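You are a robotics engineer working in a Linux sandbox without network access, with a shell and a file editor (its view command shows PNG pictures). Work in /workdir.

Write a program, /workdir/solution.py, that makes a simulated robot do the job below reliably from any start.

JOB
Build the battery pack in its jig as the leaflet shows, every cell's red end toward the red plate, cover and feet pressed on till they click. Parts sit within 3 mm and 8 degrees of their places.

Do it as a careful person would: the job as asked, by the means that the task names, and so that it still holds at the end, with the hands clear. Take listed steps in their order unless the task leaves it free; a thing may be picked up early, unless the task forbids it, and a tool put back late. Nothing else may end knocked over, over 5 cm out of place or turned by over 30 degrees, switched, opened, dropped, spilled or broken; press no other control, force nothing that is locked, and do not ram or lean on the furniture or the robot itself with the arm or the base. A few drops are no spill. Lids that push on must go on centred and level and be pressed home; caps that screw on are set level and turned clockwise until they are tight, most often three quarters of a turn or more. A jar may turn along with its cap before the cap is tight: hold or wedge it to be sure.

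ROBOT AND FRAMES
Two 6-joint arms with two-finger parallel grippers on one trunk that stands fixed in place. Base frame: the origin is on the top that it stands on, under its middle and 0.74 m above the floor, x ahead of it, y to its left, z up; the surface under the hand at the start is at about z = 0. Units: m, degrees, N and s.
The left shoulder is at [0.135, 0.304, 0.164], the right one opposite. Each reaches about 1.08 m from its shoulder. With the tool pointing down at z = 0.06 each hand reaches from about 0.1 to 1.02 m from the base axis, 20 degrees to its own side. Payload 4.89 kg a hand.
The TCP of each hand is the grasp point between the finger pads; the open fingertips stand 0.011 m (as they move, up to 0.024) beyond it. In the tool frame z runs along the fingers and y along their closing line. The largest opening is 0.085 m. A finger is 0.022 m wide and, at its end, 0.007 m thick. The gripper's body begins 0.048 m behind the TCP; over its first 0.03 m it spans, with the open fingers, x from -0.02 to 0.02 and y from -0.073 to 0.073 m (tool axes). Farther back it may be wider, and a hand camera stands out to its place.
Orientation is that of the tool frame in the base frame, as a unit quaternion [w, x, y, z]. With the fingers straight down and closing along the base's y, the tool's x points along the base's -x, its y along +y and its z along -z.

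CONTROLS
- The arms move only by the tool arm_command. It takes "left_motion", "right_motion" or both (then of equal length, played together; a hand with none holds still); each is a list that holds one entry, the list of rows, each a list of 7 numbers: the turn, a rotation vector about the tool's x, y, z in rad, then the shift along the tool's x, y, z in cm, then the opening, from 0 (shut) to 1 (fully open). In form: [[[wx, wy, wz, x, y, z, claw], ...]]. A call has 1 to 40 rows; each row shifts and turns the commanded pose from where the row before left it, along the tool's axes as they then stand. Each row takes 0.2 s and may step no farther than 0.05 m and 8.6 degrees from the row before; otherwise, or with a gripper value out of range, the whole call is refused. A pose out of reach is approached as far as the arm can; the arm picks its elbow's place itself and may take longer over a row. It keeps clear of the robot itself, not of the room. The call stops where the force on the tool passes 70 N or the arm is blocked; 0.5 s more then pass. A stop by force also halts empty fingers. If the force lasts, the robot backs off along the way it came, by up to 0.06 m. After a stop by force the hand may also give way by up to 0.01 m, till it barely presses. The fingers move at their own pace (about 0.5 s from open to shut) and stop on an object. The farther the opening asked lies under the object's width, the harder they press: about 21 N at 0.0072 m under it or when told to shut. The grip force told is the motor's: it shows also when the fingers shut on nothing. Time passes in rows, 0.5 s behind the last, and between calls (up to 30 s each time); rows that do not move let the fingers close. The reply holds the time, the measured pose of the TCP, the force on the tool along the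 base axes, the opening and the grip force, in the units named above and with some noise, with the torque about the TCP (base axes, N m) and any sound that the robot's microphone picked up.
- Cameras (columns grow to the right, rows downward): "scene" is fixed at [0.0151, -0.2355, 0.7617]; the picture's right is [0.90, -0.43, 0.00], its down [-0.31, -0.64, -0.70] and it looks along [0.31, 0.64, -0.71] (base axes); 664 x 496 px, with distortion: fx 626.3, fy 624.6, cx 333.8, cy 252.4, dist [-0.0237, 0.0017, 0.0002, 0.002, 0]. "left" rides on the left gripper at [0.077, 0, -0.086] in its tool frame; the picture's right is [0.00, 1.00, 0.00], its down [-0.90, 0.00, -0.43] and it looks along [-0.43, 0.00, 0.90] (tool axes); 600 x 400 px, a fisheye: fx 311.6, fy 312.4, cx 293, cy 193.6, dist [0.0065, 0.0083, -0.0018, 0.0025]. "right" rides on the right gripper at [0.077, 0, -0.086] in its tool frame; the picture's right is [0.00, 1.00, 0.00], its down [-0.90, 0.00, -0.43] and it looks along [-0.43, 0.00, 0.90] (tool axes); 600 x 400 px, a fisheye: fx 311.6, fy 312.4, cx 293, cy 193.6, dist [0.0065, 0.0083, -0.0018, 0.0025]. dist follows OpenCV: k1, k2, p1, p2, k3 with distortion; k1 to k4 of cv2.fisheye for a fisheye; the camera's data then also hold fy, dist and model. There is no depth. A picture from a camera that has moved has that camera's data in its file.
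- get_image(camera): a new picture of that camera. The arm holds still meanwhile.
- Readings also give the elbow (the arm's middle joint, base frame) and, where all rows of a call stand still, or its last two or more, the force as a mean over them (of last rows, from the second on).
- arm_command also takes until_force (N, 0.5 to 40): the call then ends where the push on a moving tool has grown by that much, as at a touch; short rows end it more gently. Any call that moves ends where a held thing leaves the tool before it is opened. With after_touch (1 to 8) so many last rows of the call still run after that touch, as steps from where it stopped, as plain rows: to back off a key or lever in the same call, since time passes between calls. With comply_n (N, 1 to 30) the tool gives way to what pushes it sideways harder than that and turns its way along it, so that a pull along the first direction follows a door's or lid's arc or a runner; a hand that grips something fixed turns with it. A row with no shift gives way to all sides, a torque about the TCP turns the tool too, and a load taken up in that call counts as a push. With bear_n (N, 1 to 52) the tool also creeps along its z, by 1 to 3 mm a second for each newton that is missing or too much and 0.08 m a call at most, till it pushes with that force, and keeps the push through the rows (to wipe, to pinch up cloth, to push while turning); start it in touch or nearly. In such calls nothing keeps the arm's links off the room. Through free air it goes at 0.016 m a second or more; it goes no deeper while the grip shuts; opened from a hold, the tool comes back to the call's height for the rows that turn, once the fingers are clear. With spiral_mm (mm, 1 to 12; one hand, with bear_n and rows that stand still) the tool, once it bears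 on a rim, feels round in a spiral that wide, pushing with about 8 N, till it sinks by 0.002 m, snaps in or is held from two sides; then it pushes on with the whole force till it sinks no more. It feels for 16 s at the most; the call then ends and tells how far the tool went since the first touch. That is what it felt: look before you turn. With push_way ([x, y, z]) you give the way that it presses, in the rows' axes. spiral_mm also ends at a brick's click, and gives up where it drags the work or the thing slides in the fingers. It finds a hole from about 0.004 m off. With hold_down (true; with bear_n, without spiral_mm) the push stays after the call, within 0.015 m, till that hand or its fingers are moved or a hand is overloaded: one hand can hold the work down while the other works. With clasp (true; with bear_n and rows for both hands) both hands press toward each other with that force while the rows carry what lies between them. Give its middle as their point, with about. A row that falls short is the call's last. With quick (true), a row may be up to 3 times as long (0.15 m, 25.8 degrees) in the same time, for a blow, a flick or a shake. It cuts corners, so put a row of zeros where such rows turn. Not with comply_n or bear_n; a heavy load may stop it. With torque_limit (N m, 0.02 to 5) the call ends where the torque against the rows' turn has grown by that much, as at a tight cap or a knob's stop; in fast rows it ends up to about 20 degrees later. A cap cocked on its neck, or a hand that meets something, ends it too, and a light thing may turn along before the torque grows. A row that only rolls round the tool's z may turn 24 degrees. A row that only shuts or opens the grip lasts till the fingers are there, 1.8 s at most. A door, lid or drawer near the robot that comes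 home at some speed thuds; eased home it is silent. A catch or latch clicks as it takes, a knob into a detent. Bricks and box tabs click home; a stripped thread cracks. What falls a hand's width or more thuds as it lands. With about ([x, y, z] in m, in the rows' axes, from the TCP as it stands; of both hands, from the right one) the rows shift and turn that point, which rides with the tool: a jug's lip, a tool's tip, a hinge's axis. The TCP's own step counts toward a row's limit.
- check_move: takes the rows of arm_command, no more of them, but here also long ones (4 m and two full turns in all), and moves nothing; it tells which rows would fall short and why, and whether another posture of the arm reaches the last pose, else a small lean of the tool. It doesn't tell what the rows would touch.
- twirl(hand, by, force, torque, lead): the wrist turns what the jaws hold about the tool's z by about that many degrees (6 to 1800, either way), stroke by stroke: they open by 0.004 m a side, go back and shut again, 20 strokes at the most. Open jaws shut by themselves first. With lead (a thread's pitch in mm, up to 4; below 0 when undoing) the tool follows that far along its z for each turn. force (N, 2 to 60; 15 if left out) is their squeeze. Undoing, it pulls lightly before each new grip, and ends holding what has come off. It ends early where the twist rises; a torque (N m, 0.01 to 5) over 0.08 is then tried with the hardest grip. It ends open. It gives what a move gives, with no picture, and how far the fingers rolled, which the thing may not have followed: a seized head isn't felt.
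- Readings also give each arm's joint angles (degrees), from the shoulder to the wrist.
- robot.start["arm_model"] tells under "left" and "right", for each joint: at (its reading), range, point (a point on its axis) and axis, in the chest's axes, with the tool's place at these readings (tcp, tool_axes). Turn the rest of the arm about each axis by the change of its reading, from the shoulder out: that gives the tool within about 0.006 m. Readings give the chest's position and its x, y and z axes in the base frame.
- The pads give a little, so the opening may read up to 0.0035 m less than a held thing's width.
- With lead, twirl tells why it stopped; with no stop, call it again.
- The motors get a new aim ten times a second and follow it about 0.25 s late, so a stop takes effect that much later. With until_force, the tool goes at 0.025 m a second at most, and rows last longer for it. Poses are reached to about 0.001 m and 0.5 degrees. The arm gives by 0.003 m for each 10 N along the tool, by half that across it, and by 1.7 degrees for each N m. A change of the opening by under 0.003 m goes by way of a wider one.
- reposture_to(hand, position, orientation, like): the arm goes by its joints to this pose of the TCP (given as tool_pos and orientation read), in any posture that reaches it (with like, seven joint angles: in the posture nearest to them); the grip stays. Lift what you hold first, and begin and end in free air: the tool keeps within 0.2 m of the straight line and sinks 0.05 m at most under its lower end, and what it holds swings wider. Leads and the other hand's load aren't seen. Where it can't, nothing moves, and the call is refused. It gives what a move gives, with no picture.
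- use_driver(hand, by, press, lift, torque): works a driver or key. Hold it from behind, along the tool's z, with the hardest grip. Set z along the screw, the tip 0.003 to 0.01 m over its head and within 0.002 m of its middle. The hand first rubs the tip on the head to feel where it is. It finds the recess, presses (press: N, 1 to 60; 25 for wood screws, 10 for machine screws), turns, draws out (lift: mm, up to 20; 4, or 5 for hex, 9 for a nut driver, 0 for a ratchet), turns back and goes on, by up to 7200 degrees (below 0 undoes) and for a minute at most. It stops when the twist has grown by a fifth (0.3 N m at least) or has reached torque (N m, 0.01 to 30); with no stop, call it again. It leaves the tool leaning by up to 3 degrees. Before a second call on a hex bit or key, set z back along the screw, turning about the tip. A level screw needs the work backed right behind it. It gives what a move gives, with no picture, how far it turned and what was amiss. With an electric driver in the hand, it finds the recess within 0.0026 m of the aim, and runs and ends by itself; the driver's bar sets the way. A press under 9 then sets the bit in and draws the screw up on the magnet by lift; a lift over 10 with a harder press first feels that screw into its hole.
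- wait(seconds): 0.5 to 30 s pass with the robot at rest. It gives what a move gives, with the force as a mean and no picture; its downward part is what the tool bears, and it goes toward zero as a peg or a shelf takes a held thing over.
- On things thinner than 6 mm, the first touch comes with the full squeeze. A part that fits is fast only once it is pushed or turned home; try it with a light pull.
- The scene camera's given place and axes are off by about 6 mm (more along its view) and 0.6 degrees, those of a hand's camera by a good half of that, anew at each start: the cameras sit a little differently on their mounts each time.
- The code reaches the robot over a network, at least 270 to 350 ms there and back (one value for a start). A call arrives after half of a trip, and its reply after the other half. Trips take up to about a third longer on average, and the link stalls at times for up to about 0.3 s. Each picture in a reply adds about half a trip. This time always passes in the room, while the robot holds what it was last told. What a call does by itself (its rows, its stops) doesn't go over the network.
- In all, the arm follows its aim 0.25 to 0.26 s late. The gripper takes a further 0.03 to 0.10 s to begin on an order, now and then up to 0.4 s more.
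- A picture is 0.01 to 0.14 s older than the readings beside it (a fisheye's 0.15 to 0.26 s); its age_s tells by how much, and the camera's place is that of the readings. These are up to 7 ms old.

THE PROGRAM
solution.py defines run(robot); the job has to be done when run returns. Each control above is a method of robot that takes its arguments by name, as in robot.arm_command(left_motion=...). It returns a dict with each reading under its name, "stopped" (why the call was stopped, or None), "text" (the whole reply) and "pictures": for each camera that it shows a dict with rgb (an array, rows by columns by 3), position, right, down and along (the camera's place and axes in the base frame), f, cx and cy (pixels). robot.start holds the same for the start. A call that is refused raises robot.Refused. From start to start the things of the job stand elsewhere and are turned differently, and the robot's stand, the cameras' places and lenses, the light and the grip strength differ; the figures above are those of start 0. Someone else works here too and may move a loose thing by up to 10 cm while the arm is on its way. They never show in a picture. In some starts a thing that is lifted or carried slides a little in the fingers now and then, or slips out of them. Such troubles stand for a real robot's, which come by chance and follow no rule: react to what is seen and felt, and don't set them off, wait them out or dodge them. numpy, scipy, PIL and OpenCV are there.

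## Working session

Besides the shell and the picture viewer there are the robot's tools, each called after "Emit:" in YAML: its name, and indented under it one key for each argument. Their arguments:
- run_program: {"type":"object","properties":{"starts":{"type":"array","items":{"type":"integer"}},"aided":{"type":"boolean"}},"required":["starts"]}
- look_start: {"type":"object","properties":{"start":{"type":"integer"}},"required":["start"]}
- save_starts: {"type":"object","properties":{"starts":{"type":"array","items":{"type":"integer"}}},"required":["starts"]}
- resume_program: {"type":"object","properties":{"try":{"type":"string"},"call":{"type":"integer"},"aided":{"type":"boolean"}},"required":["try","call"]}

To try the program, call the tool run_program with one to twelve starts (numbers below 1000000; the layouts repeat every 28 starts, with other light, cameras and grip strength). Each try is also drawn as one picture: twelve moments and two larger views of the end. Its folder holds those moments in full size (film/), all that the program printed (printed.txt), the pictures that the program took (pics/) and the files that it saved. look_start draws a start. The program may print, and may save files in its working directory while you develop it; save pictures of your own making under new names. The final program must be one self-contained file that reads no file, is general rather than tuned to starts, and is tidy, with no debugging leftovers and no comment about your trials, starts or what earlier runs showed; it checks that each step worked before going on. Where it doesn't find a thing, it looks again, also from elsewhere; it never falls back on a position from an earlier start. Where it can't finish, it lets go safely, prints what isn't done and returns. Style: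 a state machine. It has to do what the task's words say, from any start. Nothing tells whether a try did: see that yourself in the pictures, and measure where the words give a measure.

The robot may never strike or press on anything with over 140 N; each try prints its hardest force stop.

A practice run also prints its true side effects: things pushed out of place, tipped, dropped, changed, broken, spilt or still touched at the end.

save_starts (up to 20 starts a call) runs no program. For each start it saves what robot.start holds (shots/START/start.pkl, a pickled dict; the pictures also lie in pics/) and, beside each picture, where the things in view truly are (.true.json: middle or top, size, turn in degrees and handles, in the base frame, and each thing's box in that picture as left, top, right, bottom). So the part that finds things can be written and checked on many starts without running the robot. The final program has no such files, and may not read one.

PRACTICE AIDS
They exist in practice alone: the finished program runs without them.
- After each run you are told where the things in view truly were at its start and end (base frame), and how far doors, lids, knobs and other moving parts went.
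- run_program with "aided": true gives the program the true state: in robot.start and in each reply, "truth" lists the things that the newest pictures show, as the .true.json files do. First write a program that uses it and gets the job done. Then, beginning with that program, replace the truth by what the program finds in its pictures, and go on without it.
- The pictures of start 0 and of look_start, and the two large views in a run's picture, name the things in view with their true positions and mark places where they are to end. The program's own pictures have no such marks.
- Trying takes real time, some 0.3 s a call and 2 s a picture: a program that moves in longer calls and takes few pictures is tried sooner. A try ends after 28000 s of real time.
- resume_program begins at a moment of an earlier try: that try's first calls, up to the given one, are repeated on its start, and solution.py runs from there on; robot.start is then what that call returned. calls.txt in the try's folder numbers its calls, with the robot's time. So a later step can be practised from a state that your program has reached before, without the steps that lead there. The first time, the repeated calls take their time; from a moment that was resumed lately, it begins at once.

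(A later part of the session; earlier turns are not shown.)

```bash
cd /workdir; cat src/d_parts.py
```

```text
# ---------------------------------------------------------------- the kit
# The jig's frame lies on the bench under the middle of the shell: x toward the channel at the back,
# y toward the black plate. A part's frame lies in its middle, with y along it and z up.

@dataclass
class Pinch:
    """A family of grasps. The fingers close along the part's y turned by an azimuth and lean about that line."""
    azimuths: tuple
    width: float
    depth: float
    leans: tuple
    gap: float
    corner: float = 0
    cost: float = 0
    offsets: tuple = (0,)

    def grips(self, top):
        """The tool's poses in the part's frame, and a cost for each."""
        azimuth, lean, offset = np.array(list(product(self.azimuths, self.leans, self.offsets)), float).T
        height = top - (self.depth - 4 * abs(np.sin(np.radians(lean)))) * MM
        aside = -self.corner * MM * np.clip(lean / 20, -1, 1)
        tips = shift(height[:, None] * Z + offset[:, None] * MM * Y) @ turn(Z, azimuth) @ turn(Y, lean)
        tools = tips @ shift(aside[:, None] * X) @ DOWN @ shift(-fingertip(self.width * MM) * Z)
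        return tools, self.cost + (lean / 20) ** 2 + abs(offset) / 10


@dataclass(eq=False)
class Kind:
    """A sort of part. The first patch is the one that it is spotted by.

    It stands so high over the bench as delivered, and may be let go from so high over its seat (drop).
    slack is the error that its seat forgives, in millimetres along and degrees about its axes.
    """
    name: str
    size: tuple
    patches: list
    pinches: list
    symmetries: np.ndarray
    stands: float
    drop: float
    slack: tuple
    knobs: tuple = ()

    def __post_init__(self):
        self.half = np.array(self.size) * MM / 2
        self.box = Boxes.spanning(np.outer(self.size, (-0.5, 0.5)).ravel(), *self.knobs)


def plate(colour):
    frame = [(-1.95, 1.95, -20, 20, 3, 8.3), (-1.95, 1.95, -20, -17.3, -7, 8.3), (-1.95, 1.95, 17.3, 20, -7, 8.3)]
    return Kind(f'{colour} plate', (5.3, 40, 18.5), [Patch(colour, span) for span in frame],
                [Pinch((90, 270), 5.3, 9, LEANS, 6, offsets=(0, -5, 5)), Pinch((0, 180), 40, 8, LEANS, 3.5, cost=4)],
                turn(Z, (0, 180)), stands=4, drop=8, slack=(0.5, 0.5, 1, 1, 1, 0.7))


LEANS = tuple(range(-40, 41, 5))
PLATES = {colour: plate(colour) for colour in ('black', 'red', 'yellow', 'blue')}
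FUSE = Kind('fuse', (4.2, 24, 17.6), [Patch('white', (-2.05, 2.05, -12.05, 12.05, 8.5, 8.5))],
            [Pinch((90, 270), 4.2, 8.5, LEANS, 6)], turn(Z, (0, 180)), stands=4, drop=9, slack=(0.5, 0.6, 1, 1, 1, 1))
BOARD = Kind('board', (4, 130, 16.5),
             [Patch('white', (-2.15, 2.15, 19.7, 49.6, 14, 14)), Patch('green', (-0.6, 0.6, -65, 65, -4, 8.25))],
             [Pinch((90, 270), 4, 8.5, LEANS, 6, offsets=(-16, -22))], turn(Z, (0,)),
             stands=4, drop=9, slack=(0.5, 0.5, 1, 0.6, 1, 0.3), knobs=((-2.2, 2.2, 19.7, 49.6, 8, 15),))
CELL = Kind('cell', (18.4, 65, 18.4),
            [Patch('teal', (-8.9, 8.9, -22.1, 32.6, -8.9, 8.9), 'sleeve'),
             Patch('red', (-8.9, 8.9, -31.4, -22.1, -8.9, 8.9), 'sleeve')],
            [Pinch((0, 180), 65, 7, LEANS[2:-2], 5, corner=4)], turn(Y, range(-30, 31, 10)),
            stands=4, drop=12, slack=(0.8, 0.25, 1, 1, 2, 0.7))
COVER = Kind('cover', (59, 236, 13.6),
             [Patch('white', (-23.3, 11, -75.3, 55, 6.2, 6.2)), Patch('black', (18.35, 24.35, 53.8, 85.8, 6.2, 6.2)),
              Patch('white', (15.25, 27.45, 50.65, 88.95, 6.2, 6.2))],
             [Pinch((90, 270), 59, 10, LEANS[3:-3], 6, offsets=(0, -15, 15, -30, 30))], turn(Z, (0,)),
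             stands=0, drop=0, slack=(0.5, 0.5, 1, 0.5, 1, 0.25))
FOOT = Kind('foot', (13, 13, 11), [Patch('black', (-6.35, 6.35, -6.35, 6.35, -5.5, 3.6), 'disc')],
            [Pinch(tuple(range(0, 360, 20)), 13, 6.5, LEANS[::2], 5, corner=7)], turn(Z, range(0, 360, 40)),
            stands=0, drop=1, slack=(0.5, 0.5, 1, 2, 2, 5))

FLOOR, LEDGE, LIP = 8.5, 16.3, 21
ROWS, BAYS = (7.3, -14.3), (72.8, 0, -72.8)
MARKS = [(np.array([row, bay + along, FLOOR]) * MM, along < 0) for row in ROWS for bay in BAYS for along in (-25.4, 25.4)]
SHELL = Boxes.spanning((-41, 41, -133, 133, 0, 9), (-36, 36, -125, 125, 0, 12), (-29.5, 29.5, -118, 118, 0, LEDGE),
                       (-26.3, -24, -115, 115, 0, LIP), (24, 26.3, -115, 115, 0, LIP),
                       (-26.3, 26.3, -115, -112.5, 0, LIP), (-26.3, 26.3, 112.5, 115, 0, LIP),
                       (-4.5, -2.5, -106, 106, 0, 17.5), (17, 18.7, -113, 113, 0, 18.5))


@dataclass(eq=False)
class Part:
    kind: Kind
    pose: np.ndarray

    @property
    def box(self):
        return self.kind.box.at(self.pose)

    def apart(self, other):
        return norm(self.pose[:3, 3] - other.pose[:3, 3])


@dataclass(eq=False)
class Seat:
    """Where a part belongs, in the jig's frame; rim is the height at which it begins to be guided."""
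    name: str
    kind: Kind
    pose: np.ndarray
    rim: float
    part: Part = None


def seats():
    """The places in the leaflet's order."""
    def seat(name, kind, x, y, rim, yaw=0, floor=FLOOR):
        return Seat(name, kind, shift([x * MM, y * MM, floor * MM + kind.half[2]]) @ turn(Z, yaw), rim * MM)

    slots = {'black': 109.2, 'red': -109.2, 'yellow': -36.4, 'blue': 36.4}
    places = [seat(f'{colour} plate', PLATES[colour], -3.5, y, LIP, yaw=90) for colour, y in slots.items()]
    places += [seat('board', BOARD, 21.3, 34.45, LIP), seat('fuse', FUSE, 21.3, -68.65, LIP)]
    places += [seat(f'{name} cell {i + 1}', CELL, row, bay, 27)
               for name, row in zip(('back', 'front'), ROWS) for i, bay in enumerate(BAYS)]
    places += [seat('cover', COVER, 0, 0, 32, floor=LEDGE)]
    top = LEDGE + COVER.size[2]
    return places + [seat(f'foot {i + 1}', FOOT, -7.65, y, top + 3, floor=top) for i, y in enumerate((98, -98))]


# ---------------------------------------------------------------- finding things

BENCH = (-0.2, 0.284), (-0.24, 0.328)


def spot_jig(picture):
    """The jig's rough pose in a wide picture, and how well the picture agrees."""
    step, reach = 2 * MM, 0.14
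    x, y = abs(sheet(np.eye(4), (-reach, reach + 1e-6), (-reach, reach + 1e-6), 0, step)[..., :2] / MM).transpose(2, 0, 1)
    shell = (x < 30) & (y < 118)
    brackets = (x < 36) & (y < 125) & (x > 14) & (y > 102) & ~shell
    plate = (x < 41) & (y < 133) & ~shell & ~brackets
    points = sheet(np.eye(4), (-0.1, 0.8), (-0.5, 1.0), 0.012, step)
    rgb, shown = picture.colours(points), picture.frames(points)
    orange, black = (np.float32(likeness(rgb, colour) * shown) for colour in ('orange', 'black'))
    best = (0.0, np.eye(4))
    for yaw in range(-90, 90, 2):
        spin = cv2.getRotationMatrix2D(((len(x) - 1) / 2,) * 2, yaw, 1)
        corners, body = (cv2.warpAffine(np.float32(mask), spin, x.shape)
                         for mask in (brackets / brackets.sum(), shell / shell.sum() - plate / plate.sum()))
        score = np.sqrt(cv2.filter2D(orange, -1, corners).clip(0) * cv2.filter2D(black, -1, body).clip(0))
        place = points[np.unravel_index(score.argmax(), score.shape)] * (1, 1, 0)
        best = max(best, (float(score.max()), shift(place) @ turn(Z, yaw)), key=lambda found: found[0])
    return best[1], best[0]


def find_marks(picture, jig, reach):
    """The plus and minus marks on the shell's floor: (mark, pixel) for each that is clearly seen."""
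    step, found = 0.2 * MM, []
    x, y = abs(np.mgrid[-30:31, -30:31] * step)
    minus = (x < MM) & (y < 4.5 * MM)
    for mark, is_plus in MARKS:
        centre = carry(jig, mark)
        slant = carry(inverse(jig), picture.eye) - mark
        behind_rib = slant[1] * (1 if is_plus else -1) < -0.5 * slant[2]
        if behind_rib or not picture.shows(carry(jig, mark + Boxes.SIGNS * (5 * MM, 5 * MM, 0))).all():
            continue
        extent = (30 + round(reach / step)) * step
        points = sheet(jig @ shift(mark), (-extent, extent + 1e-6), (-extent, extent + 1e-6), 0, step)
        paint = np.float32(picture.colours(points) @ ((1, -0.5, -0.5) if is_plus else (0, 0.5, 0.5)))
        shape = cv2.GaussianBlur(np.float32(minus | minus.T if is_plus else minus), (0, 0),
                                 0.7 * picture.pixel_size(centre) / step)
        match = cv2.matchTemplate(paint, shape, cv2.TM_CCOEFF_NORMED)
        i, j = np.unravel_index(match.argmax(), match.shape)
        if match[i, j] > 0.8 and 0 < min(i, j) and max(i, j) < len(match) - 1:
            fine = [(a - c) / (2 * (a - 2 * b + c)) for a, b, c in (match[i - 1:i + 2, j], match[i, j - 1:j + 2])]
            found.append((mark, picture.pixels(points[i + 30, j + 30] + jig[:3, :2] @ fine * step)))
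    return found


def adjust(jig, pictures, reach, cameras=()):
    """Fits the jig's pose, and the mounts of the given cameras, to the marks in the pictures.

    Returns the pose, the number of marks found and their median miss in pixels.
    """
    sightings = [(picture, *map(np.array, zip(*marks))) for picture in pictures
                 if (marks := find_marks(picture, jig, reach))]
    if not sightings:
        return jig, 0, np.inf
    mounts = [camera.mount for camera in cameras]
    scale = np.r_[[reach] * 2, 0.02, np.tile([4 * MM] * 3 + [0.008] * 3, len(cameras))]

    def placed(guess):
        guess = guess * scale
        for camera, mount, step in zip(cameras, mounts, guess[3:].reshape(-1, 6)):
            camera.mount = mount @ twist(step)
        return nudge(jig, [guess[0], guess[1], 0, 0, 0, guess[2]])

    def misses(guess):
        pose = placed(guess)
        return np.concatenate([(picture.pixels(carry(pose, marks)) - pixels).ravel()
                               for picture, marks, pixels in sightings] + [0.2 * guess])

    best = least_squares(misses, 0 * scale, loss='soft_l1', f_scale=0.3).x
    errors = misses(best)[:-len(best)]
    return placed(best), len(errors) // 2, float(np.median(abs(errors)))


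def blobs(picture, frame, spans, height, colour):
    """The middle, direction in degrees, length and width of each patch of the colour on a level plane."""
    points = sheet(frame, *spans, height, 0.8 * MM)
    mask = likeness(picture.colours(points), colour) > 0.5
    mask[mask] = picture.shows(points[mask])
    count, labels, stats, _ = cv2.connectedComponentsWithStats(np.uint8(mask), connectivity=4)
    for label in np.flatnonzero(stats[1:, cv2.CC_STAT_AREA] > 40) + 1:
        cloud = points[labels == label]
        spreads, axes = np.linalg.eigh(np.cov(cloud[:, :2].T))
        yield cloud.mean(0), np.degrees(np.arctan2(axes[1, 1], axes[0, 1])), *np.sqrt(12 * abs(spreads[::-1]))


def swing(kind):
    """By how many degrees a first guess at a part's direction may be off."""
    return min(4, 200 / kind.size[1])


def spot(kind, picture, frame, spans):
    """The parts of a kind that stand as delivered within the spans of the frame: (score, pose) for each."""
    key = kind.patches[0]
    height = kind.stands * MM + kind.half[2] + key.centre[2]
    for centre, direction, length, width in blobs(picture, frame, spans, height, key.colour):
        if not (0.7 < length / (2 * key.half[1]) < 1.3 + 0.004 / key.half[1]
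                and 0.5 < width / (2 * key.half[0]) < 1.3 + 0.004 / key.half[0]):
            continue
        for yaw in (90, 270) if key.centre[1] else (90,):
            guess = shift(centre) @ turn(Z, direction + yaw) @ shift(-key.centre)
            match = fit(kind, guess, [picture], looseness(guess, (2, 2, 0), (0, 0, swing(kind))))
            yield match.seen * match.found * tint(kind, match.pose, picture), match.pose
```

```bash
cd /workdir; cat src/e_planner.py
```

```text
# ---------------------------------------------------------------- planning

CLEAR_HEIGHT = 0.045
HOVER = 0.04
ROOM = (Boxes.spanning((-900, 900, 331, 600, -100, 1500))
        + Boxes.spanning((0, 100, -900, 300, 0, 283)).at(shift([0.286, 0, 0]) @ turn(Y, 19.3)))
BOUNDS = Boxes.spanning((-900, -450, -1500, 1500, -100, 1500), (-900, 1500, -1500, -750, -100, 1500))


def crowding(room):
    """The cost of having little room left."""
    return (np.clip(0.025 - room, 0, None) / 0.01) ** 2


@dataclass
class Transfer:
    """One way to take a part to its seat: grip is the tool's pose in the part's frame."""
    arm: Arm
    part: Part
    pinch: Pinch
    grip: np.ndarray
    target: np.ndarray
    drop: float
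    cost: float


class Planner:
    """Keeps the arms clear of each other, of themselves, of the wall and of the leaflet."""

    def __init__(self, arms):
        self.arms = arms
        leftmost = max(np.max(arm.linkage.links(arm.joints, WIDEST), (0, 1))[1] for arm in arms)
        self.room = BOUNDS + Boxes.spanning((-900, 900, leftmost / MM + 80, 1500, -100, 1500),
                                            (520, 900, -900, 900, -100, 270))

    def furnish(self, jig):
        self.room = BOUNDS + ROOM.at(jig)

    def other(self, arm):
        return self.arms[1 - self.arms.index(arm)]

    def margin(self, arm, joints, opening, other_parked=True):
        """The least room left anywhere, in metres, with the arm at these joints."""
        linkage, guards, other = arm.linkage, Linkage.GUARDS, self.other(arm)
        spare = linkage.travel_left(joints)
        valid = spare > 0
        a, b = linkage.links(joints[valid], opening)
        i, j = Linkage.OWN_PAIRS
        own = capsule_gaps((a[:, i], b[:, i], guards[i]), (a[:, j], b[:, j], guards[j])).min(-1)
        theirs = other.linkage.links(PARKED[other.side] if other_parked else other.joints, WIDEST)
        between = capsule_gaps((a[:, 2:, None], b[:, 2:, None], guards[2:, None]), (*theirs, guards)).min((-1, -2))
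        points = a[:, 2:, None] + (b - a)[:, 2:, None] * np.linspace(0, 1, 4)[:, None]
        room = (self.room.distance(points).min(-1) - Linkage.RADII[2:]).min(-1) - 0.004
        bench = (np.minimum(a, b)[:, 2:11, 2] - Linkage.RADII[2:11]).min(-1) - 0.03
        spare[valid] = np.min([spare[valid], own, between, room, bench], 0)
        return spare

    def margin_at(self, arm, poses, opening):
        return self.margin(arm, arm.linkage.joints(poses), opening)

    def route(self, arm, goal):
        """Tool poses, a row apart, along a free way through joint space to the goal joints."""
        start = arm.linkage.joints(arm.aim)
        start = arm.joints if np.isnan(start).any() else start
        opening = max(arm.opening, arm.width)
        body = hand_boxes(opening)
        corners = (body if arm.load is None else body + arm.load).corners()

        def rooms(joints):
            points = corners @ np.swapaxes(arm.linkage.tool(joints)[:, :3], 1, 2)[:, :3] \
                + arm.linkage.tool(joints)[:, None, :3, 3]
            return np.stack([self.margin(arm, joints, opening, other_parked=False),
                             points[..., 2].min(-1) - CLEAR_HEIGHT + 0.02, self.room.distance(points).min(-1)], -1)

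        ends = np.array([start, goal])
        allowed = rooms(ends) - 0.003

        def free(a, b):
            joints = np.linspace(a, b, int(abs(b - a).max() / 3) + 3)
            away = abs(joints[:, None] - ends).max(-1)[..., None] * 0.0003
            return (rooms(joints) >= np.minimum((allowed + away).min(1), 0.012)).all()

        for stops in self.detours(arm, start, goal):
            stops = [start, *stops, goal]
            if all(free(a, b) for a, b in zip(stops, stops[1:])):
                return [pose for a, b in zip(stops, stops[1:]) for pose in self.steps(arm, a, b)]
        raise Trouble(f'no free way for the {arm.side} arm')

    def detours(self, arm, start, goal):
        """Lists of joint poses to pass on the way, the shortest first."""
        yield []
        linkage, random = arm.linkage, np.random.default_rng(0)
        ends = linkage.tool(np.array([start, goal]))
        for height in (0.03, 0.08, 0.15):
            above = linkage.joints(raised(ends, height))
            if not np.isnan(above).any():
                yield list(above)
        blend = random.uniform(0, 1, (600, 2, 6))
        stops = start + (goal - start) * np.sort(blend, 1)
        stops += random.normal(size=blend.shape) * (12, 12, 18, 15, 12, 10) * random.uniform(0.2, 2, (600, 1, 1))
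        stops[::2, 1] = stops[::2, 0]
        stops = stops[(self.margin(arm, stops, WIDEST, other_parked=False) > 0.012).all(-1)]
        length = norm(stops[:, 0] - start) + norm(stops[:, 1] - stops[:, 0]) + norm(goal - stops[:, 1])
        yield from stops[np.argsort(length)[:120]]

    @staticmethod
    def steps(arm, start, goal):
        for count in range(1, 400):
            poses = arm.linkage.tool(np.linspace(start, goal, count + 1))
            moves = untwist(inverse(poses[:-1]) @ poses[1:])
            if norm(moves[:, :3]).max() < 0.04 and norm(moves[:, 3:]).max() < np.radians(7.5):
                return list(poses[1:])
        raise Trouble('the way is too long')

    def viewpoints(self, arm, target, distance):
        """Tool poses that put the target before the camera and clear of the fingers, the handiest first."""
        yaw, pitch, roll = np.array(list(product(range(0, 360, 15), (-25, -12, 0, 12, 25), (-25, -12, 0, 12, 25)))).T
        poses = shift(target) @ turn(Z, yaw) @ turn(Y, -pitch) @ turn(X, roll) @ DOWN
        sight = np.array([-np.sin(0.3), 0, np.cos(0.3)])
        poses = poses @ shift(-sight * distance - CAMERA)
        joints = arm.linkage.joints(poses)
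        fine = self.margin(arm, joints, WIDEST) > 0.015
        fine &= hand_boxes(WIDEST).at(poses).corners()[..., 2].min(-1) > CLEAR_HEIGHT
        slant = np.degrees(np.arccos(-poses[:, 2, :3] @ sight))
        cost = slant / 10 + abs(joints - arm.joints).max(-1) / 60
        return poses[fine][np.argsort(cost[fine])]

    def touches(self, arm, point, things):
        """Tool poses that rest the shut fingertips on the point, the handiest first."""
        yaw, lean = np.array(list(product(range(0, 360, 15), range(-40, 41, 10)))).T
        poses = shift(point) @ turn(Z, yaw) @ turn(Y, lean) @ shift(-0.011 * np.sign(lean)[:, None] * X)
        poses = poses @ DOWN @ shift(-fingertip(0) * Z)
        room = self.margin_at(arm, np.stack([poses, raised(poses, 0.025)]), 0).min(0)
        fine = (room > -0.004) & (hand_boxes(0).at(raised(poses, 2 * MM)).gap(things) > 0)
        cost = (lean / 15) ** 2 + abs(arm.linkage.joints(poses) - arm.joints).max(-1) / 60 + crowding(room)
        return poses[fine][np.argsort(cost[fine])]

    def transfers(self, arm, part, targets, things):
        """The ways for the arm to take the part to one of the targets without touching things, best first."""
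        kind, found = part.kind, []
        for pinch in kind.pinches:
            grips, costs = pinch.grips(kind.half[2])
            opening = (pinch.width + 2 * pinch.gap) * MM
            picks = part.pose @ grips
            lift = max(CLEAR_HEIGHT + kind.half[2] - part.pose[2, 3], 0.02)
            stages = np.stack([picks, picks @ shift(-HOVER * Z), raised(picks, lift)])
            room = self.margin_at(arm, stages, opening).min(0)
            fine = room > -0.004
            fine[fine] = hand_boxes(opening).at(picks[fine]).gap(things) > MM
            grips, costs, room, picks = grips[fine], costs[fine], room[fine], picks[fine]
            places = targets[:, None] @ grips
            lift = CLEAR_HEIGHT + kind.half[2] - targets[0, 2, 3]
            room = np.minimum(room, self.margin_at(arm, np.stack([places, raised(places, lift)]), opening).min(0))
            swing = abs(arm.linkage.joints(places) - arm.linkage.joints(picks)).max(-1)
            slant = np.degrees(np.arccos(np.clip(-places[..., 2, 2], -1, 1)))
            costs = costs + (slant / 25) ** 2 + swing / 300 + crowding(room)
            costs[~(room > -0.004)] = np.inf
            opened = hand_boxes((pinch.width + 4) * MM) + hand_boxes(pinch.width * MM)
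            for t, g in np.column_stack(np.unravel_index(np.argsort(costs, None)[:40], costs.shape)):
                drops = np.arange(0, kind.drop + 0.1, 0.5) * MM
                fits = opened.at(raised(places[t, g], drops)).gap(things) > 0.7 * MM
                if np.isfinite(costs[t, g]) and fits.any():
                    drop = drops[fits.argmax()]
                    found.append(Transfer(arm, part, pinch, grips[g], targets[t], drop, costs[t, g] + drop / (4 * MM)))
        return sorted(found, key=lambda transfer: transfer.cost)
```

```bash
cd /workdir; cat src/f_bench.py; cat src/g_job.py
```

```text
# ---------------------------------------------------------------- what is on the bench

# The kinds that are hardest to mistake come first, so that their places are ruled out for the others.
KINDS = (CELL, COVER, PLATES['red'], PLATES['yellow'], PLATES['blue'], BOARD, FUSE, PLATES['black'], FOOT)


class Bench:
    """The jig, the loose parts and the seats, as far as they have been seen."""

    def __init__(self):
        self.jig = None
        self.parts, self.hints = [], []
        self.seats = seats()

    def loose(self, kind):
        return [part for part in self.parts if part.kind is kind]

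    def missing(self, kind):
        return sum(seat.kind is kind and seat.part is None for seat in self.seats) - len(self.loose(kind))

    def things(self, but=None):
        """Boxes round everything that the fingers must not touch."""
        parts = self.parts + [seat.part for seat in self.seats if seat.part]
        return sum((part.box for part in parts if part is not but), SHELL.at(self.jig))

    def vacant(self, part):
        """Whether the part would lie clear of the jig and of the parts that are known."""
        return part.box.gap(self.things(but=part)) > 2 * MM

    def agreement(self, part, pictures):
        """Fits the part to the pictures that show it; from 0 to 1, how well two or more of them agree."""
        kind, blind = part.kind, self.things(but=part)
        key = kind.patches[0].box.at(part.pose).corners()
        views = [picture for picture in pictures if picture.shows(key).mean() > 0.7]
        views = sorted(views, key=lambda picture: picture.pixel_size(part.pose[:3, 3]))[:4]
        if len(views) < 2:
            self.hints.append(part.pose[:3, 3])
            return 0.0
        match = fit(kind, part.pose, views, looseness(part.pose, (1.5, 1.5, 0), (0, 0, swing(kind))), blind)
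        part.pose = match.pose
        return match.found * np.median([tint(kind, part.pose, view) for view in views])

    def survey(self, pictures):
        """Adds the loose parts that the pictures show and that are still missing.

        What only one picture shows is left as a hint where to look next.
        """
        self.hints = []
        for kind in KINDS:
            missing = self.missing(kind)
            if missing <= 0:
                continue
            for picture in pictures:
                if kind not in picture.sightings:
                    picture.sightings[kind] = list(spot(kind, picture, self.jig, BENCH))
            candidates = []
            for score, pose in sorted((sighting for picture in pictures for sighting in picture.sightings[kind]),
                                      key=lambda sighting: -sighting[0]):
                part = Part(kind, pose)
                if score > 0.3 and self.vacant(part) and all(part.apart(other) > 4 * MM for other in candidates):
                    candidates.append(part)
            candidates = candidates[:3 * missing + 4]
            scores = [self.agreement(part, pictures) for part in candidates]
            print(kind.name, np.round(sorted(scores)[::-1], 2))
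            for index in np.argsort(scores)[::-1]:
                if scores[index] > 0.5 and self.missing(kind) > 0 and self.vacant(candidates[index]):
                    self.parts.append(candidates[index])


# ---------------------------------------------------------------- the job

class State(Enum):
    FIND_JIG = auto()
    SEARCH = auto()
    PLAN = auto()
    APPROACH = auto()
    GRASP = auto()
    CARRY = auto()
    INSERT = auto()
    PRESS = auto()
    CHECK = auto()
    RECOVER = auto()
    FINISH = auto()
    DONE = auto()


# Where to try next, in millimetres across and along a part, when it lands on the rim of its seat.
FEELERS = ((0, 0), (0, 0), (0.8, 0), (-0.8, 0), (0, 1), (0, -1), (1.4, 0.8), (-1.4, -0.8), (1.4, -0.8), (-1.4, 0.8))


class Job:
    """The state machine: each state is a method that returns the next state."""

    def __init__(self, robot):
        self.link = Link(robot)
        self.arms = [Arm(self.link, side) for side in ('left', 'right')]
        self.planner = Planner(self.arms)
        self.bench = Bench()
        self.pictures = []
        self.transfer = None

    def run(self, state=State.FIND_JIG):
        while state is not State.DONE:
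            state = self.step(state)

    def step(self, state):
        return getattr(self, state.name.lower())()

    @property
    def seat(self):
        return next((seat for seat in self.bench.seats if seat.part is None), None)

    # -- moving and looking

    def park(self, arm):
        if abs(arm.joints - PARKED[arm.side]).max() > 5:
            arm.follow(self.planner.route(arm, np.array(PARKED[arm.side], float)), rest=0)

    def travel(self, arm, pose):
        """Takes the arm to the pose through free air, with the other arm out of the way."""
        self.park(self.planner.other(arm))
        self.arm = arm
        arm.follow(self.planner.route(arm, arm.linkage.joints(pose)))

    def look(self, target, distance, arms=None, unlike=()):
        """A picture of the target, if it can be had, from another side than the pictures in unlike."""
        for arm in arms or (self.arm, self.planner.other(self.arm)):
            poses = self.planner.viewpoints(arm, target, distance)
            if len(poses):
                alike = sum((poses[:, :3, 1] @ other.pose[:3, 0] > 0.4 for other in unlike), np.zeros(len(poses)))
                arm.opening = WIDEST
                self.travel(arm, poses[alike.argmin()])
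                return [arm.picture()]
        return []

    def calibrate(self, arm):
        """Measures from several sides how the arm's camera sits. Returns where this arm finds the jig."""
        jig, pictures = self.bench.jig, []
        for x, y, distance in ((0, 0.08, 0.18), (0.03, 0, 0.22), (0, -0.08, 0.18), (-0.02, 0.04, 0.17), (0.02, -0.05, 0.2)):
            pictures += self.look(carry(jig, (x, y, 0)), distance, [arm], pictures)
        grid = sheet(jig, *BENCH, 0, 0.01)
        arm.camera.grey *= np.median(np.vstack([picture.colours(grid)[picture.shows(grid)] for picture in pictures]), 0)
        for reach in (8 * MM, 3 * MM):
            jig, marks, miss = adjust(jig, pictures, reach, [arm.camera])
        print('calibrated', arm.side, len(pictures), marks, round(miss, 2), (untwist(arm.camera.mount) * 1000).round(1), (untwist(jig) * 1000).round(1))
        self.pictures += pictures
        return jig

    # -- states

    def find_jig(self):
        arm = self.arms[0]
        picture = Picture(self.link.readings['pictures'][arm.side], arm.camera, hand_boxes(arm.width).at(arm.pose))
        jig, score = spot_jig(picture)
        self.bench.jig = max((adjust(jig @ turn(Z, yaw), [picture], 5 * MM) for yaw in (0, 180)), key=lambda way: way[1])[0]
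        self.planner.furnish(self.bench.jig)
        first, second = (self.calibrate(arm) for arm in self.arms)
        self.bench.jig = nudge(first, difference(second, first) / 2)
        for arm, jig in zip(self.arms, (first, second)):
            arm.camera.stand = self.bench.jig @ inverse(jig)
            arm.aim = arm.camera.stand @ arm.aim
        return State.SEARCH

    def search(self):
        bench = self.bench
        grid = sheet(bench.jig, *BENCH, 0.01, 0.02)
        tried = np.zeros(grid.shape[:2])
        for looks in range(1, 21):
            views = tried + sum(picture.shows(grid) & (norm(grid - picture.eye) < 0.36) for picture in self.pictures)
            need = cv2.GaussianBlur(0.4 ** views, (0, 0), 3, borderType=cv2.BORDER_CONSTANT)
            need += sum(np.exp(-norm(grid - hint) / 0.02) for hint in bench.hints) * 0.2 ** tried
            target = grid[np.unravel_index(need.argmax(), need.shape)]
            tried += norm(grid - target) < 0.05
            self.pictures += self.look(target, 0.26, unlike=self.pictures[-1:])
            if looks >= 6:
                bench.survey(self.pictures)
                if not any(bench.missing(kind) for kind in KINDS):
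                    break
        self.pictures = []
        return State.PLAN

    def plan(self):
        seat, bench = self.seat, self.bench
        if seat is None:
            return State.FINISH
        targets = bench.jig @ seat.pose @ seat.kind.symmetries
        options = [option for part in bench.loose(seat.kind) for arm in self.arms
                   for option in self.planner.transfers(arm, part, targets, bench.things(but=part))]
        self.transfer = min(options, key=lambda option: option.cost + 1.5 * (option.arm is not self.arm))
        return State.APPROACH

    def approach(self):
        transfer = self.transfer
        arm, part = transfer.arm, transfer.part
        arm.opening = (transfer.pinch.width + 2 * transfer.pinch.gap) * MM
        self.travel(arm, part.pose @ transfer.grip @ shift(-HOVER * Z))
        match = fit(part.kind, part.pose, [arm.picture()], looseness(part.pose, (1.5, 1.5, 0), (0, 0, swing(part.kind))),
                    self.bench.things(but=part))
        print(self.seat.name, arm.side, 'hover', (difference(match.pose, part.pose) * 1000).round(1)[[0, 1, 5]], round(match.seen, 2), round(match.found, 2), true_near(self, match.pose))
        if match.found < 0.4:
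            raise Trouble('the part is not where it was seen')
        part.pose = match.pose
        return State.GRASP

    def grasp(self):
        transfer = self.transfer
        arm, part = transfer.arm, transfer.part
        pick = part.pose @ transfer.grip
        arm.slide(pick @ shift(-0.015 * Z), step=0.01, rest=1)
        if arm.feel(pick, 6, 0.005):
            raise Trouble('the fingers met something')
        arm.settle(pick, pick, (1, 0.5, 1, 1, 1, 1))
        # The fingers centre and square the part; it keeps its place only in the plane of the pads.
        transfer.grip = transfer.grip @ twist(untwist(inverse(pick) @ arm.pose) * (1, 0, 1, 0, 1, 0))
        arm.set_opening(0)
        self.confirm_hold()
        arm.load = part.kind.box.at(inverse(transfer.grip))
        arm.slide(raised(arm.aim, 0.012), step=0.004, rest=0)
        arm.slide(raised(arm.aim, CLEAR_HEIGHT + part.kind.half[2] - part.pose[2, 3] - 0.012), step=0.01, rest=0)
        self.confirm_hold()
        return State.CARRY

    def confirm_hold(self):
        if not -3.5 * MM < self.arm.width - self.transfer.pinch.width * MM < 1.5 * MM:
            raise Trouble('the part is not between the fingers')

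    def carry(self):
        transfer, seat = self.transfer, self.seat
        arm, kind = transfer.arm, seat.kind
        place = transfer.target @ transfer.grip
        floor = transfer.target[2, 3] - kind.half[2]
        self.travel(arm, raised(place, CLEAR_HEIGHT - floor))
        self.confirm_hold()
        held = arm.pose @ inverse(transfer.grip)
        picture = arm.picture()
        match = fit(kind, held, [picture], looseness(arm.pose, (1.5, 0.3, 1), (0.3, 3, 0.5)))
        jig, marks, miss = adjust(self.bench.jig, [picture], 2 * MM)
        off = difference(jig @ seat.pose, transfer.target)[:3] * (marks >= 3)
        transfer.target = shift(off * 0.7) @ transfer.target
        print('  w', arm.width, 'in hand', (untwist(inverse(arm.pose) @ match.pose @ transfer.grip) * 1000).round(1), round(match.seen, 2), round(match.found, 2),
              'jig', marks, (off[:2] * 1000).round(1), true_near(self, held))
        return State.INSERT

    def insert(self):
        transfer, seat = self.transfer, self.seat
        arm, kind = transfer.arm, seat.kind
        place = transfer.target @ transfer.grip
        height = seat.rim + 1.5 * MM - transfer.target[2, 3] + kind.half[2]
        arm.slide(raised(place, height), step=0.01)
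        arm.settle(raised(place, height), transfer.target, np.maximum(kind.slack, (0.5, 0.5, 0, 0, 0, 0)))
        log = []
        for across, along in FEELERS:
            aside = shift(transfer.target[:3, :2] @ (across * MM, along * MM)) @ place
            arm.slide(raised(aside, height), step=0.002, rest=0)
            arm.feel(raised(aside, transfer.drop or -3 * MM), 8, 0.001)
            self.confirm_hold()
            left = difference(arm.pose, place)[2]
            log.append((difference(arm.pose, place)[:3] * 1000).round(1).tolist())
            if left < transfer.drop + 1.5 * MM:
                break
            height = left + 1.5 * MM
        if kind is CELL:
            arm.settle(raised(place, transfer.drop), transfer.target, kind.slack)
        print('  insert', round(transfer.drop * 1000, 1), log, (difference(arm.pose, place)[:3] * 1000).round(1), 'clicks', self.link.clicks)
        arm.set_opening((transfer.pinch.width + 4) * MM)
        arm.load = None
        arm.slide(raised(arm.aim, 0.035), step=0.007)
        return State.CHECK if kind in PLATES.values() else State.PRESS

    def press(self):
        transfer, seat = self.transfer, self.seat
        arm, kind = transfer.arm, seat.kind
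        top = carry(self.bench.jig @ seat.pose, kind.half[2] * Z)
        touch = self.planner.touches(arm, top, self.bench.things(but=transfer.part))[0]
        arm.opening = 0
        self.travel(arm, raised(touch, 0.025))
        arm.slide(raised(touch, 0.014), step=0.006, rest=0)
        log = []
        for rub in (-1.5, 1.5, -3, 3):
            arm.feel(raised(touch, -0.012), 20 if kind in (COVER, FOOT) else 6, 0.002)
            log.append(round(difference(arm.pose, touch)[2] * 1000, 1))
            if difference(arm.pose, touch)[2] < 1.5 * MM:
                break
            arm.play([shift(transfer.target[:3, 1] * rub * MM * i / 3) @ raised(arm.aim, -1.5 * MM) for i in range(4)], free=False)
            arm.slide(raised(touch, difference(arm.pose, touch)[2] + 3 * MM), step=0.003, rest=0)
        print('  press', np.array(log), 'clicks', self.link.clicks)
        arm.slide(raised(arm.aim, 0.01), step=0.005, rest=0)
        arm.opening = 0.03
        arm.slide(raised(arm.aim, 0.025), step=0.007)
        return State.CHECK

    def check(self):
        transfer, seat = self.transfer, self.seat
        arm, kind = transfer.arm, seat.kind
        match = fit(kind, transfer.target, [arm.picture()], looseness(transfer.target, (1, 1, 1), (2, 2, 2)), self.bench.things(but=transfer.part))
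        print('  seated', (difference(match.pose, transfer.target) * 1000).round(1), round(match.seen, 2), round(match.found, 2), true_near(self, transfer.target, 0.008),
              [(t['name'][:3], t['tilt']) for t in self.link.robot.truth or [] if 'plate' in t['name'] and t['tilt']])
        self.bench.parts.remove(transfer.part)
        transfer.part.pose = self.bench.jig @ seat.pose
        seat.part = transfer.part
        return State.PLAN

    def finish(self):
        for arm in self.arms:
            self.park(arm)
        return State.DONE


def run(robot):
    Job(robot).run()
```

```bash
cd /workdir; cat dev/hook.py dev/x.py dev/vis.py dev/build.py dev/sub.py dev/u4.py dev/kinbot.py dev/fake.py; ls runs | tail -12
```

```text
# ---- dev hook
import pickle, os, time, sys
np.set_printoptions(suppress=True, linewidth=200)
class Spy:
    def __init__(s, robot): s.r=robot; s.start=robot.start; s.Refused=robot.Refused; s.n=0; s.log=open('log.txt','w'); s.truth=robot.start.get('truth')
    def __getattr__(s, name):
        def f(**kw):
            s.n+=1
            rep=getattr(s.r,name)(**kw)
            if 'truth' in rep: s.truth=rep['truth']
            opt={k:(v if 'motion' not in k else len(v[0])) for k,v in kw.items()}
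            h='left' if 'left_motion' in kw else 'right'
            if f'{h}_tool_pos' in rep:
                extra=[l for l in rep['text'].split('\n') if not l.startswith(('left','right','time','chest'))]
                print(s.n,name,opt,'t',rep['time'],'pos',rep[h+'_tool_pos'],'F',rep[h+'_contact_force'],rep.get(h+'_mean force'),'T',rep[h+'_torque'],'w',rep[h+'_gripper_width'],rep[h+'_gripper_force'],rep['stopped'],extra,file=s.log,flush=True)
            else: print(s.n,name,opt,rep['text'][:150] if name!='get_image' else '',file=s.log,flush=True)
            return rep
        return f
def snapshot(job,state):
    b=job.bench; P=lambda p:None if p is None else (KINDS.index(p.kind),p.pose)
    t=job.transfer
    d=dict(transfer=t and t.part in b.parts and (t.arm.side,b.parts.index(t.part),t.part.kind.pinches.index(t.pinch),t.grip,t.target,t.drop,t.cost),arm=job.arm.side,state=state.name,jig=b.jig,parts=[P(p) for p in b.parts],seats=[P(s.part) for s in b.seats],
           arms=[(a.aim,a.opening,(a.camera.mount,a.camera.stand),a.camera.grey,a.load and (a.load.poses,a.load.halves)) for a in job.arms])
    os.makedirs('snap',exist_ok=True); pickle.dump(d,open(f'snap/{job.link.robot.n}_{state.name}.pkl','wb'))
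def restore(job,path):
    d=pickle.load(open(path,'rb')); b=job.bench; P=lambda p:None if p is None else Part(KINDS[p[0]],p[1])
    b.jig=d['jig']; b.parts=[P(p) for p in d['parts']]; job.planner.furnish(b.jig)
    for s,p in zip(b.seats,d['seats']): s.part=P(p)
    for a,(aim,op,m,g,load) in zip(job.arms,d['arms']): a.aim,a.opening,(a.camera.mount,a.camera.stand),a.camera.grey,a.load=aim,op,m,g,load and Boxes(*load)
    A={a.side:a for a in job.arms}; job.arm=A[d['arm']]; t=d['transfer']
    if t: p=b.parts[t[1]]; job.transfer=Transfer(A[t[0]],p,p.kind.pinches[t[2]],*t[3:])
    job.link.robot.n=int(os.path.basename(path).split('_')[0])
    return State[d['state']]
_picture=Arm.picture
def _pic(self):
    p=_picture(self); os.makedirs('pk',exist_ok=True)
    d=dict(p.data); d['rgb']=cv2.imencode('.png',d['rgb'])[1]
    pickle.dump(dict(data=d,side=self.side,pose=self.pose,width=self.width,mount=self.camera.mount,stand=self.camera.stand,grey=self.camera.grey,truth=self.link.robot.truth),open(f'pk/{self.link.robot.n}.pkl','wb'))
    return p
Arm.picture=_pic
_step=Job.step
def _st(self,state):
    print('==',self.link.robot.n,state.name,self.seat and self.seat.name,file=self.link.robot.log,flush=True)
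    if self.bench.jig is not None: snapshot(self,state)
    if state.name in globals().get('STOP',()): return State.DONE
    return _step(self,state)
Job.step=_st
def make(robot):
    spy=Spy(robot); res=globals().get('RESUME')
    if res:
        st=dict(robot.start); s0=pickle.load(open(os.path.dirname(os.path.dirname(res))+'/start.pkl','rb'))
        for k in ('arm_model','pictures','chest position'): st[k]=s0[k]
        spy.start=st; pickle.dump(s0,open('start.pkl','wb'))
    else: pickle.dump(dict(robot.start),open('start.pkl','wb'))
    job=Job(spy)
    return job,(restore(job,res) if res else State.FIND_JIG)
def run(robot):
    job,state=make(robot); job.run(state)
def true_near(job,pose,reach=0.02):
    T=[t for t in (job.link.robot.truth or []) if norm(np.array(t['centre'])-pose[:3,3])<reach and 'shell' not in t['name']]
    return [(t['name'][:8],(np.array(t['centre'])*1000-pose[:3,3]*1000).round().astype(int).tolist(),t['tilt'],t['yaw']) for t in T]
import builtins, traceback
_out=open('out.txt','w')
def print(*a,**k):
    if 'file' in k: return builtins.print(*a,**k)
    builtins.print(*a,**k,file=_out,flush=True)
def run(robot):
    job,state=make(robot)
    try: job.run(state); builtins.print('done')
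    except Exception as e:
        builtins.print('TROUBLE',job.seat.name,job.link.robot.n,repr(e)); print(traceback.format_exc()[-600:])
        job.arm.picture(); print(job.link.robot.truth)
import sys,pickle,glob,json,time; sys.path.insert(0,'/workdir/dev')
from core import *
def save(name, rgb): cv2.imwrite(f'/workdir/view/{name}.png', np.ascontiguousarray(rgb[..., ::-1]))
def show(pic,k=1): return cv2.resize((255*np.clip(pic.rgb/pic.camera.grey*0.55,0,1)**0.75).astype(np.uint8),None,fx=k,fy=k,interpolation=cv2.INTER_CUBIC)
def draw(im,pic,kind,pose,k=1,col=(255,0,255)):
    for p in kind.patches:
        for u in pic.pixels(p.outline(pose,pic.eye)[0]): cv2.circle(im,tuple(np.int32((u+0.5)*k)),1 if k>2 else 0,col,-1)
def crop(pic,kind,poses,size=300,txt=''):
    c=pic.pixels(poses[0][:3,3]); r=max(kind.half.max()*1.25,0.016)/pic.pixel_size(poses[0][:3,3]); k=size/2/r
    M=np.array([[k,0,size/2-k*c[0]],[0,k,size/2-k*c[1]]]); im=cv2.warpAffine(show(pic),M,(size,size),flags=cv2.INTER_CUBIC)
    for pose,col in zip(poses,[(255,0,255),(0,255,0),(255,255,0)]):
        for p in kind.patches:
            for u in pic.pixels(p.outline(pose,pic.eye)[0]): cv2.circle(im,tuple(np.int32(np.rint(M@[*u,1]))),1,col,-1)
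    cv2.putText(im,txt,(2,14),0,0.45,(255,255,0)); return im
def tile(ims,n=6,name='a'):
    ims=list(ims); ims+=[ims[0]*0]*(-len(ims)%n); save(name,np.vstack([np.hstack(ims[i:i+n]) for i in range(0,len(ims),n)]))
def yaw(T): return np.degrees(np.arctan2(T[1,0],T[0,0]))
def pose_of(st,h):
    T=shift(st[h+'_tool_pos']); T[:3,:3]=Rotation.from_quat(np.roll(st[h+'_orientation'],-1)).as_matrix(); return T
np.set_printoptions(suppress=True, linewidth=200)
def rundir(r): return glob.glob(f'/workdir/runs/{int(r):03d}_*')[0]
def loadpic(r,n,mount=None):
    d=pickle.load(open(f'{rundir(r)}/pk/{n}.pkl','rb')); d['data']['rgb']=cv2.imdecode(d['data']['rgb'],1)
    c=Camera(d['data']); c.grey=d['grey']; c.stand=d.get('stand',np.eye(4)); c.mount=d['mount'] if mount is None else mount
    p=Picture(d['data'],c,hand_boxes(d['width']).at(d['pose'])); p.tool=d['pose']; p.truth=d['truth']; p.side=d['side']; p.n=n; p.width=d['width']; return p
def picnums(r): return sorted(int(f.split('/')[-1][:-4]) for f in glob.glob(rundir(r)+'/pk/*.pkl'))
def zoom(p,pt,r=0.028,size=300,txt=''):
    c=p.pixels(np.array(pt)); k=size/2/(r/p.pixel_size(np.array(pt)))
    M=np.array([[k,0,size/2-k*c[0]],[0,k,size/2-k*c[1]]]); im=cv2.warpAffine(show(p),M,(size,size),flags=cv2.INTER_CUBIC); cv2.putText(im,txt,(2,14),0,0.45,(255,255,0)); return im
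def marks(r,state):
    return [(int(l.split()[1]),' '.join(l.split()[3:])) for l in open(rundir(r)+'/log.txt') if l.startswith('==') and l.split()[2]==state]
import sys,glob
parts=sorted(glob.glob('/workdir/src/[a-z]_*.py'))
src=''.join(open(p).read() for p in parts)
open('/workdir/dev/core.py','w').write(src)
out=src+''.join('\n\n'+open(p).read() for p in sys.argv[1:])
open('/workdir/solution.py','w').write(out.rstrip()+'\n')
import glob
def sub(k,a,b):
    p=glob.glob(f'/workdir/src/{k}_*.py')[0] if len(k)==1 else k
    s=open(p).read(); assert s.count(a)>=1,(p,a); open(p,'w').write(s.replace(a,b))
def between(k,a,b,new):
    """replace from the start of a up to (not including) b"""
    p=glob.glob(f'/workdir/src/{k}_*.py')[0]
    s=open(p).read(); i=s.index(a); j=s.index(b,i+1) if b else len(s); open(p,'w').write(s[:i]+new+s[j:])
from fake import *
for n in map(int,sys.argv[1:]) if sys.argv[1:] else range(28):
    L=Link(FakeRobot(n)); arms=[Arm(L,'left'),Arm(L,'right')]; P=Planner(arms); J,parts=world(n); P.furnish(J); o=[]; t0=time.time()
    for seat in seats():
        c=[]
        for p in [p for p in parts if p.kind is seat.kind and not hasattr(p,'done')][:2]:
            th=SHELL.at(J)
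            for q in parts:
                if q is not p: th=th+q.box
            for a in arms: c+=P.transfers(a,p,J@seat.pose@p.kind.symmetries,th)[:1]
        if not c: o.append(seat.name+':NONE'); continue
        t=min(c,key=lambda t:t.cost); t.part.done=1; t.part.pose=J@seat.pose; o.append(describe(t))
    print(n,*o,f'{time.time()-t0:.0f}s',flush=True)
from fake import *
class KinBot:
    """kinematics only"""
    Refused=ValueError
    def __init__(s,n):
        s.start=pickle.load(open(f'/workdir/shots/{n}/start.pkl','rb')); s.st=dict(s.start); s.rows=0
        s.lk={h:Linkage(s.start,h) for h in('left','right')}; s.T={h:pose_of(s.start,h) for h in s.lk}
    def arm_command(s,left_motion=None,right_motion=None,**kw):
        h='left' if left_motion else 'right'
        for r in (left_motion or right_motion)[0]:
            s.T[h]=s.T[h]@twist([*np.array(r[3:6])/100,*r[:3]]); s.rows+=1
        T=s.T[h]; s.st=dict(s.st); s.st[h+'_tool_pos']=T[:3,3]; s.st[h+'_orientation']=np.roll(Rotation.from_matrix(T[:3,:3]).as_quat(),1)
        j=np.zeros(7); j[Linkage.MOVING]=s.lk[h].joints(T); s.st[h+'_joint angles']=j; s.st['stopped']=None; s.st['text']=''
        return s.st
    def get_image(s,camera): return {'pictures':s.start['pictures']}
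from vis import *
class FakeRobot:
    Refused=ValueError
    def __init__(s,n): s.start=pickle.load(open(f'/workdir/shots/{n}/start.pkl','rb'))
def truth(n):
    T={}
    for f in glob.glob(f'/workdir/shots/{n}/pics/*.true.json'):
        for t in json.load(open(f))['things']: T[(t['name'],tuple(t['centre']))]=t
    return list(T.values())
def part_of(t):
    n=t['name']; y=t['yaw']
    if 'contact plate' in n: k=PLATES[n.split()[0]]
    elif 'thermal fuse' in n: k=FUSE; y+=90
    elif 'protection' in n: k=BOARD; y+=90
    elif 'lithium cell' in n: k=CELL; y+=90
    elif n=='pack cover': k=COVER; y+=90
    elif n=='pack foot': k=FOOT
    else: return None
    return Part(k,shift([*t['centre'][:2],k.stands*MM+k.half[2]])@turn(Z,y))
def world(n):
    return shift([0.2396,0.42 if n%28 in(12,15,16,20,22) else 0.22,0]),[p for p in map(part_of,truth(n)) if p]
def describe(t):
    pk=t.part.pose@t.grip; pl=t.target@t.grip
    return f"{t.arm.side[0]}{'E' if t.pinch.cost else ''}{np.degrees(np.arccos(-pk[2,2].clip(-1,1))):.0f}/{np.degrees(np.arccos(-pl[2,2].clip(-1,1))):.0f}d{t.drop*1000:.0f}c{t.cost:.0f}"
009_start1
010_start1
011_start1
012_start1
013_start2
014_start2
015_start12
015_start3
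015_start4
015_start5
015_start6
015_start7
```

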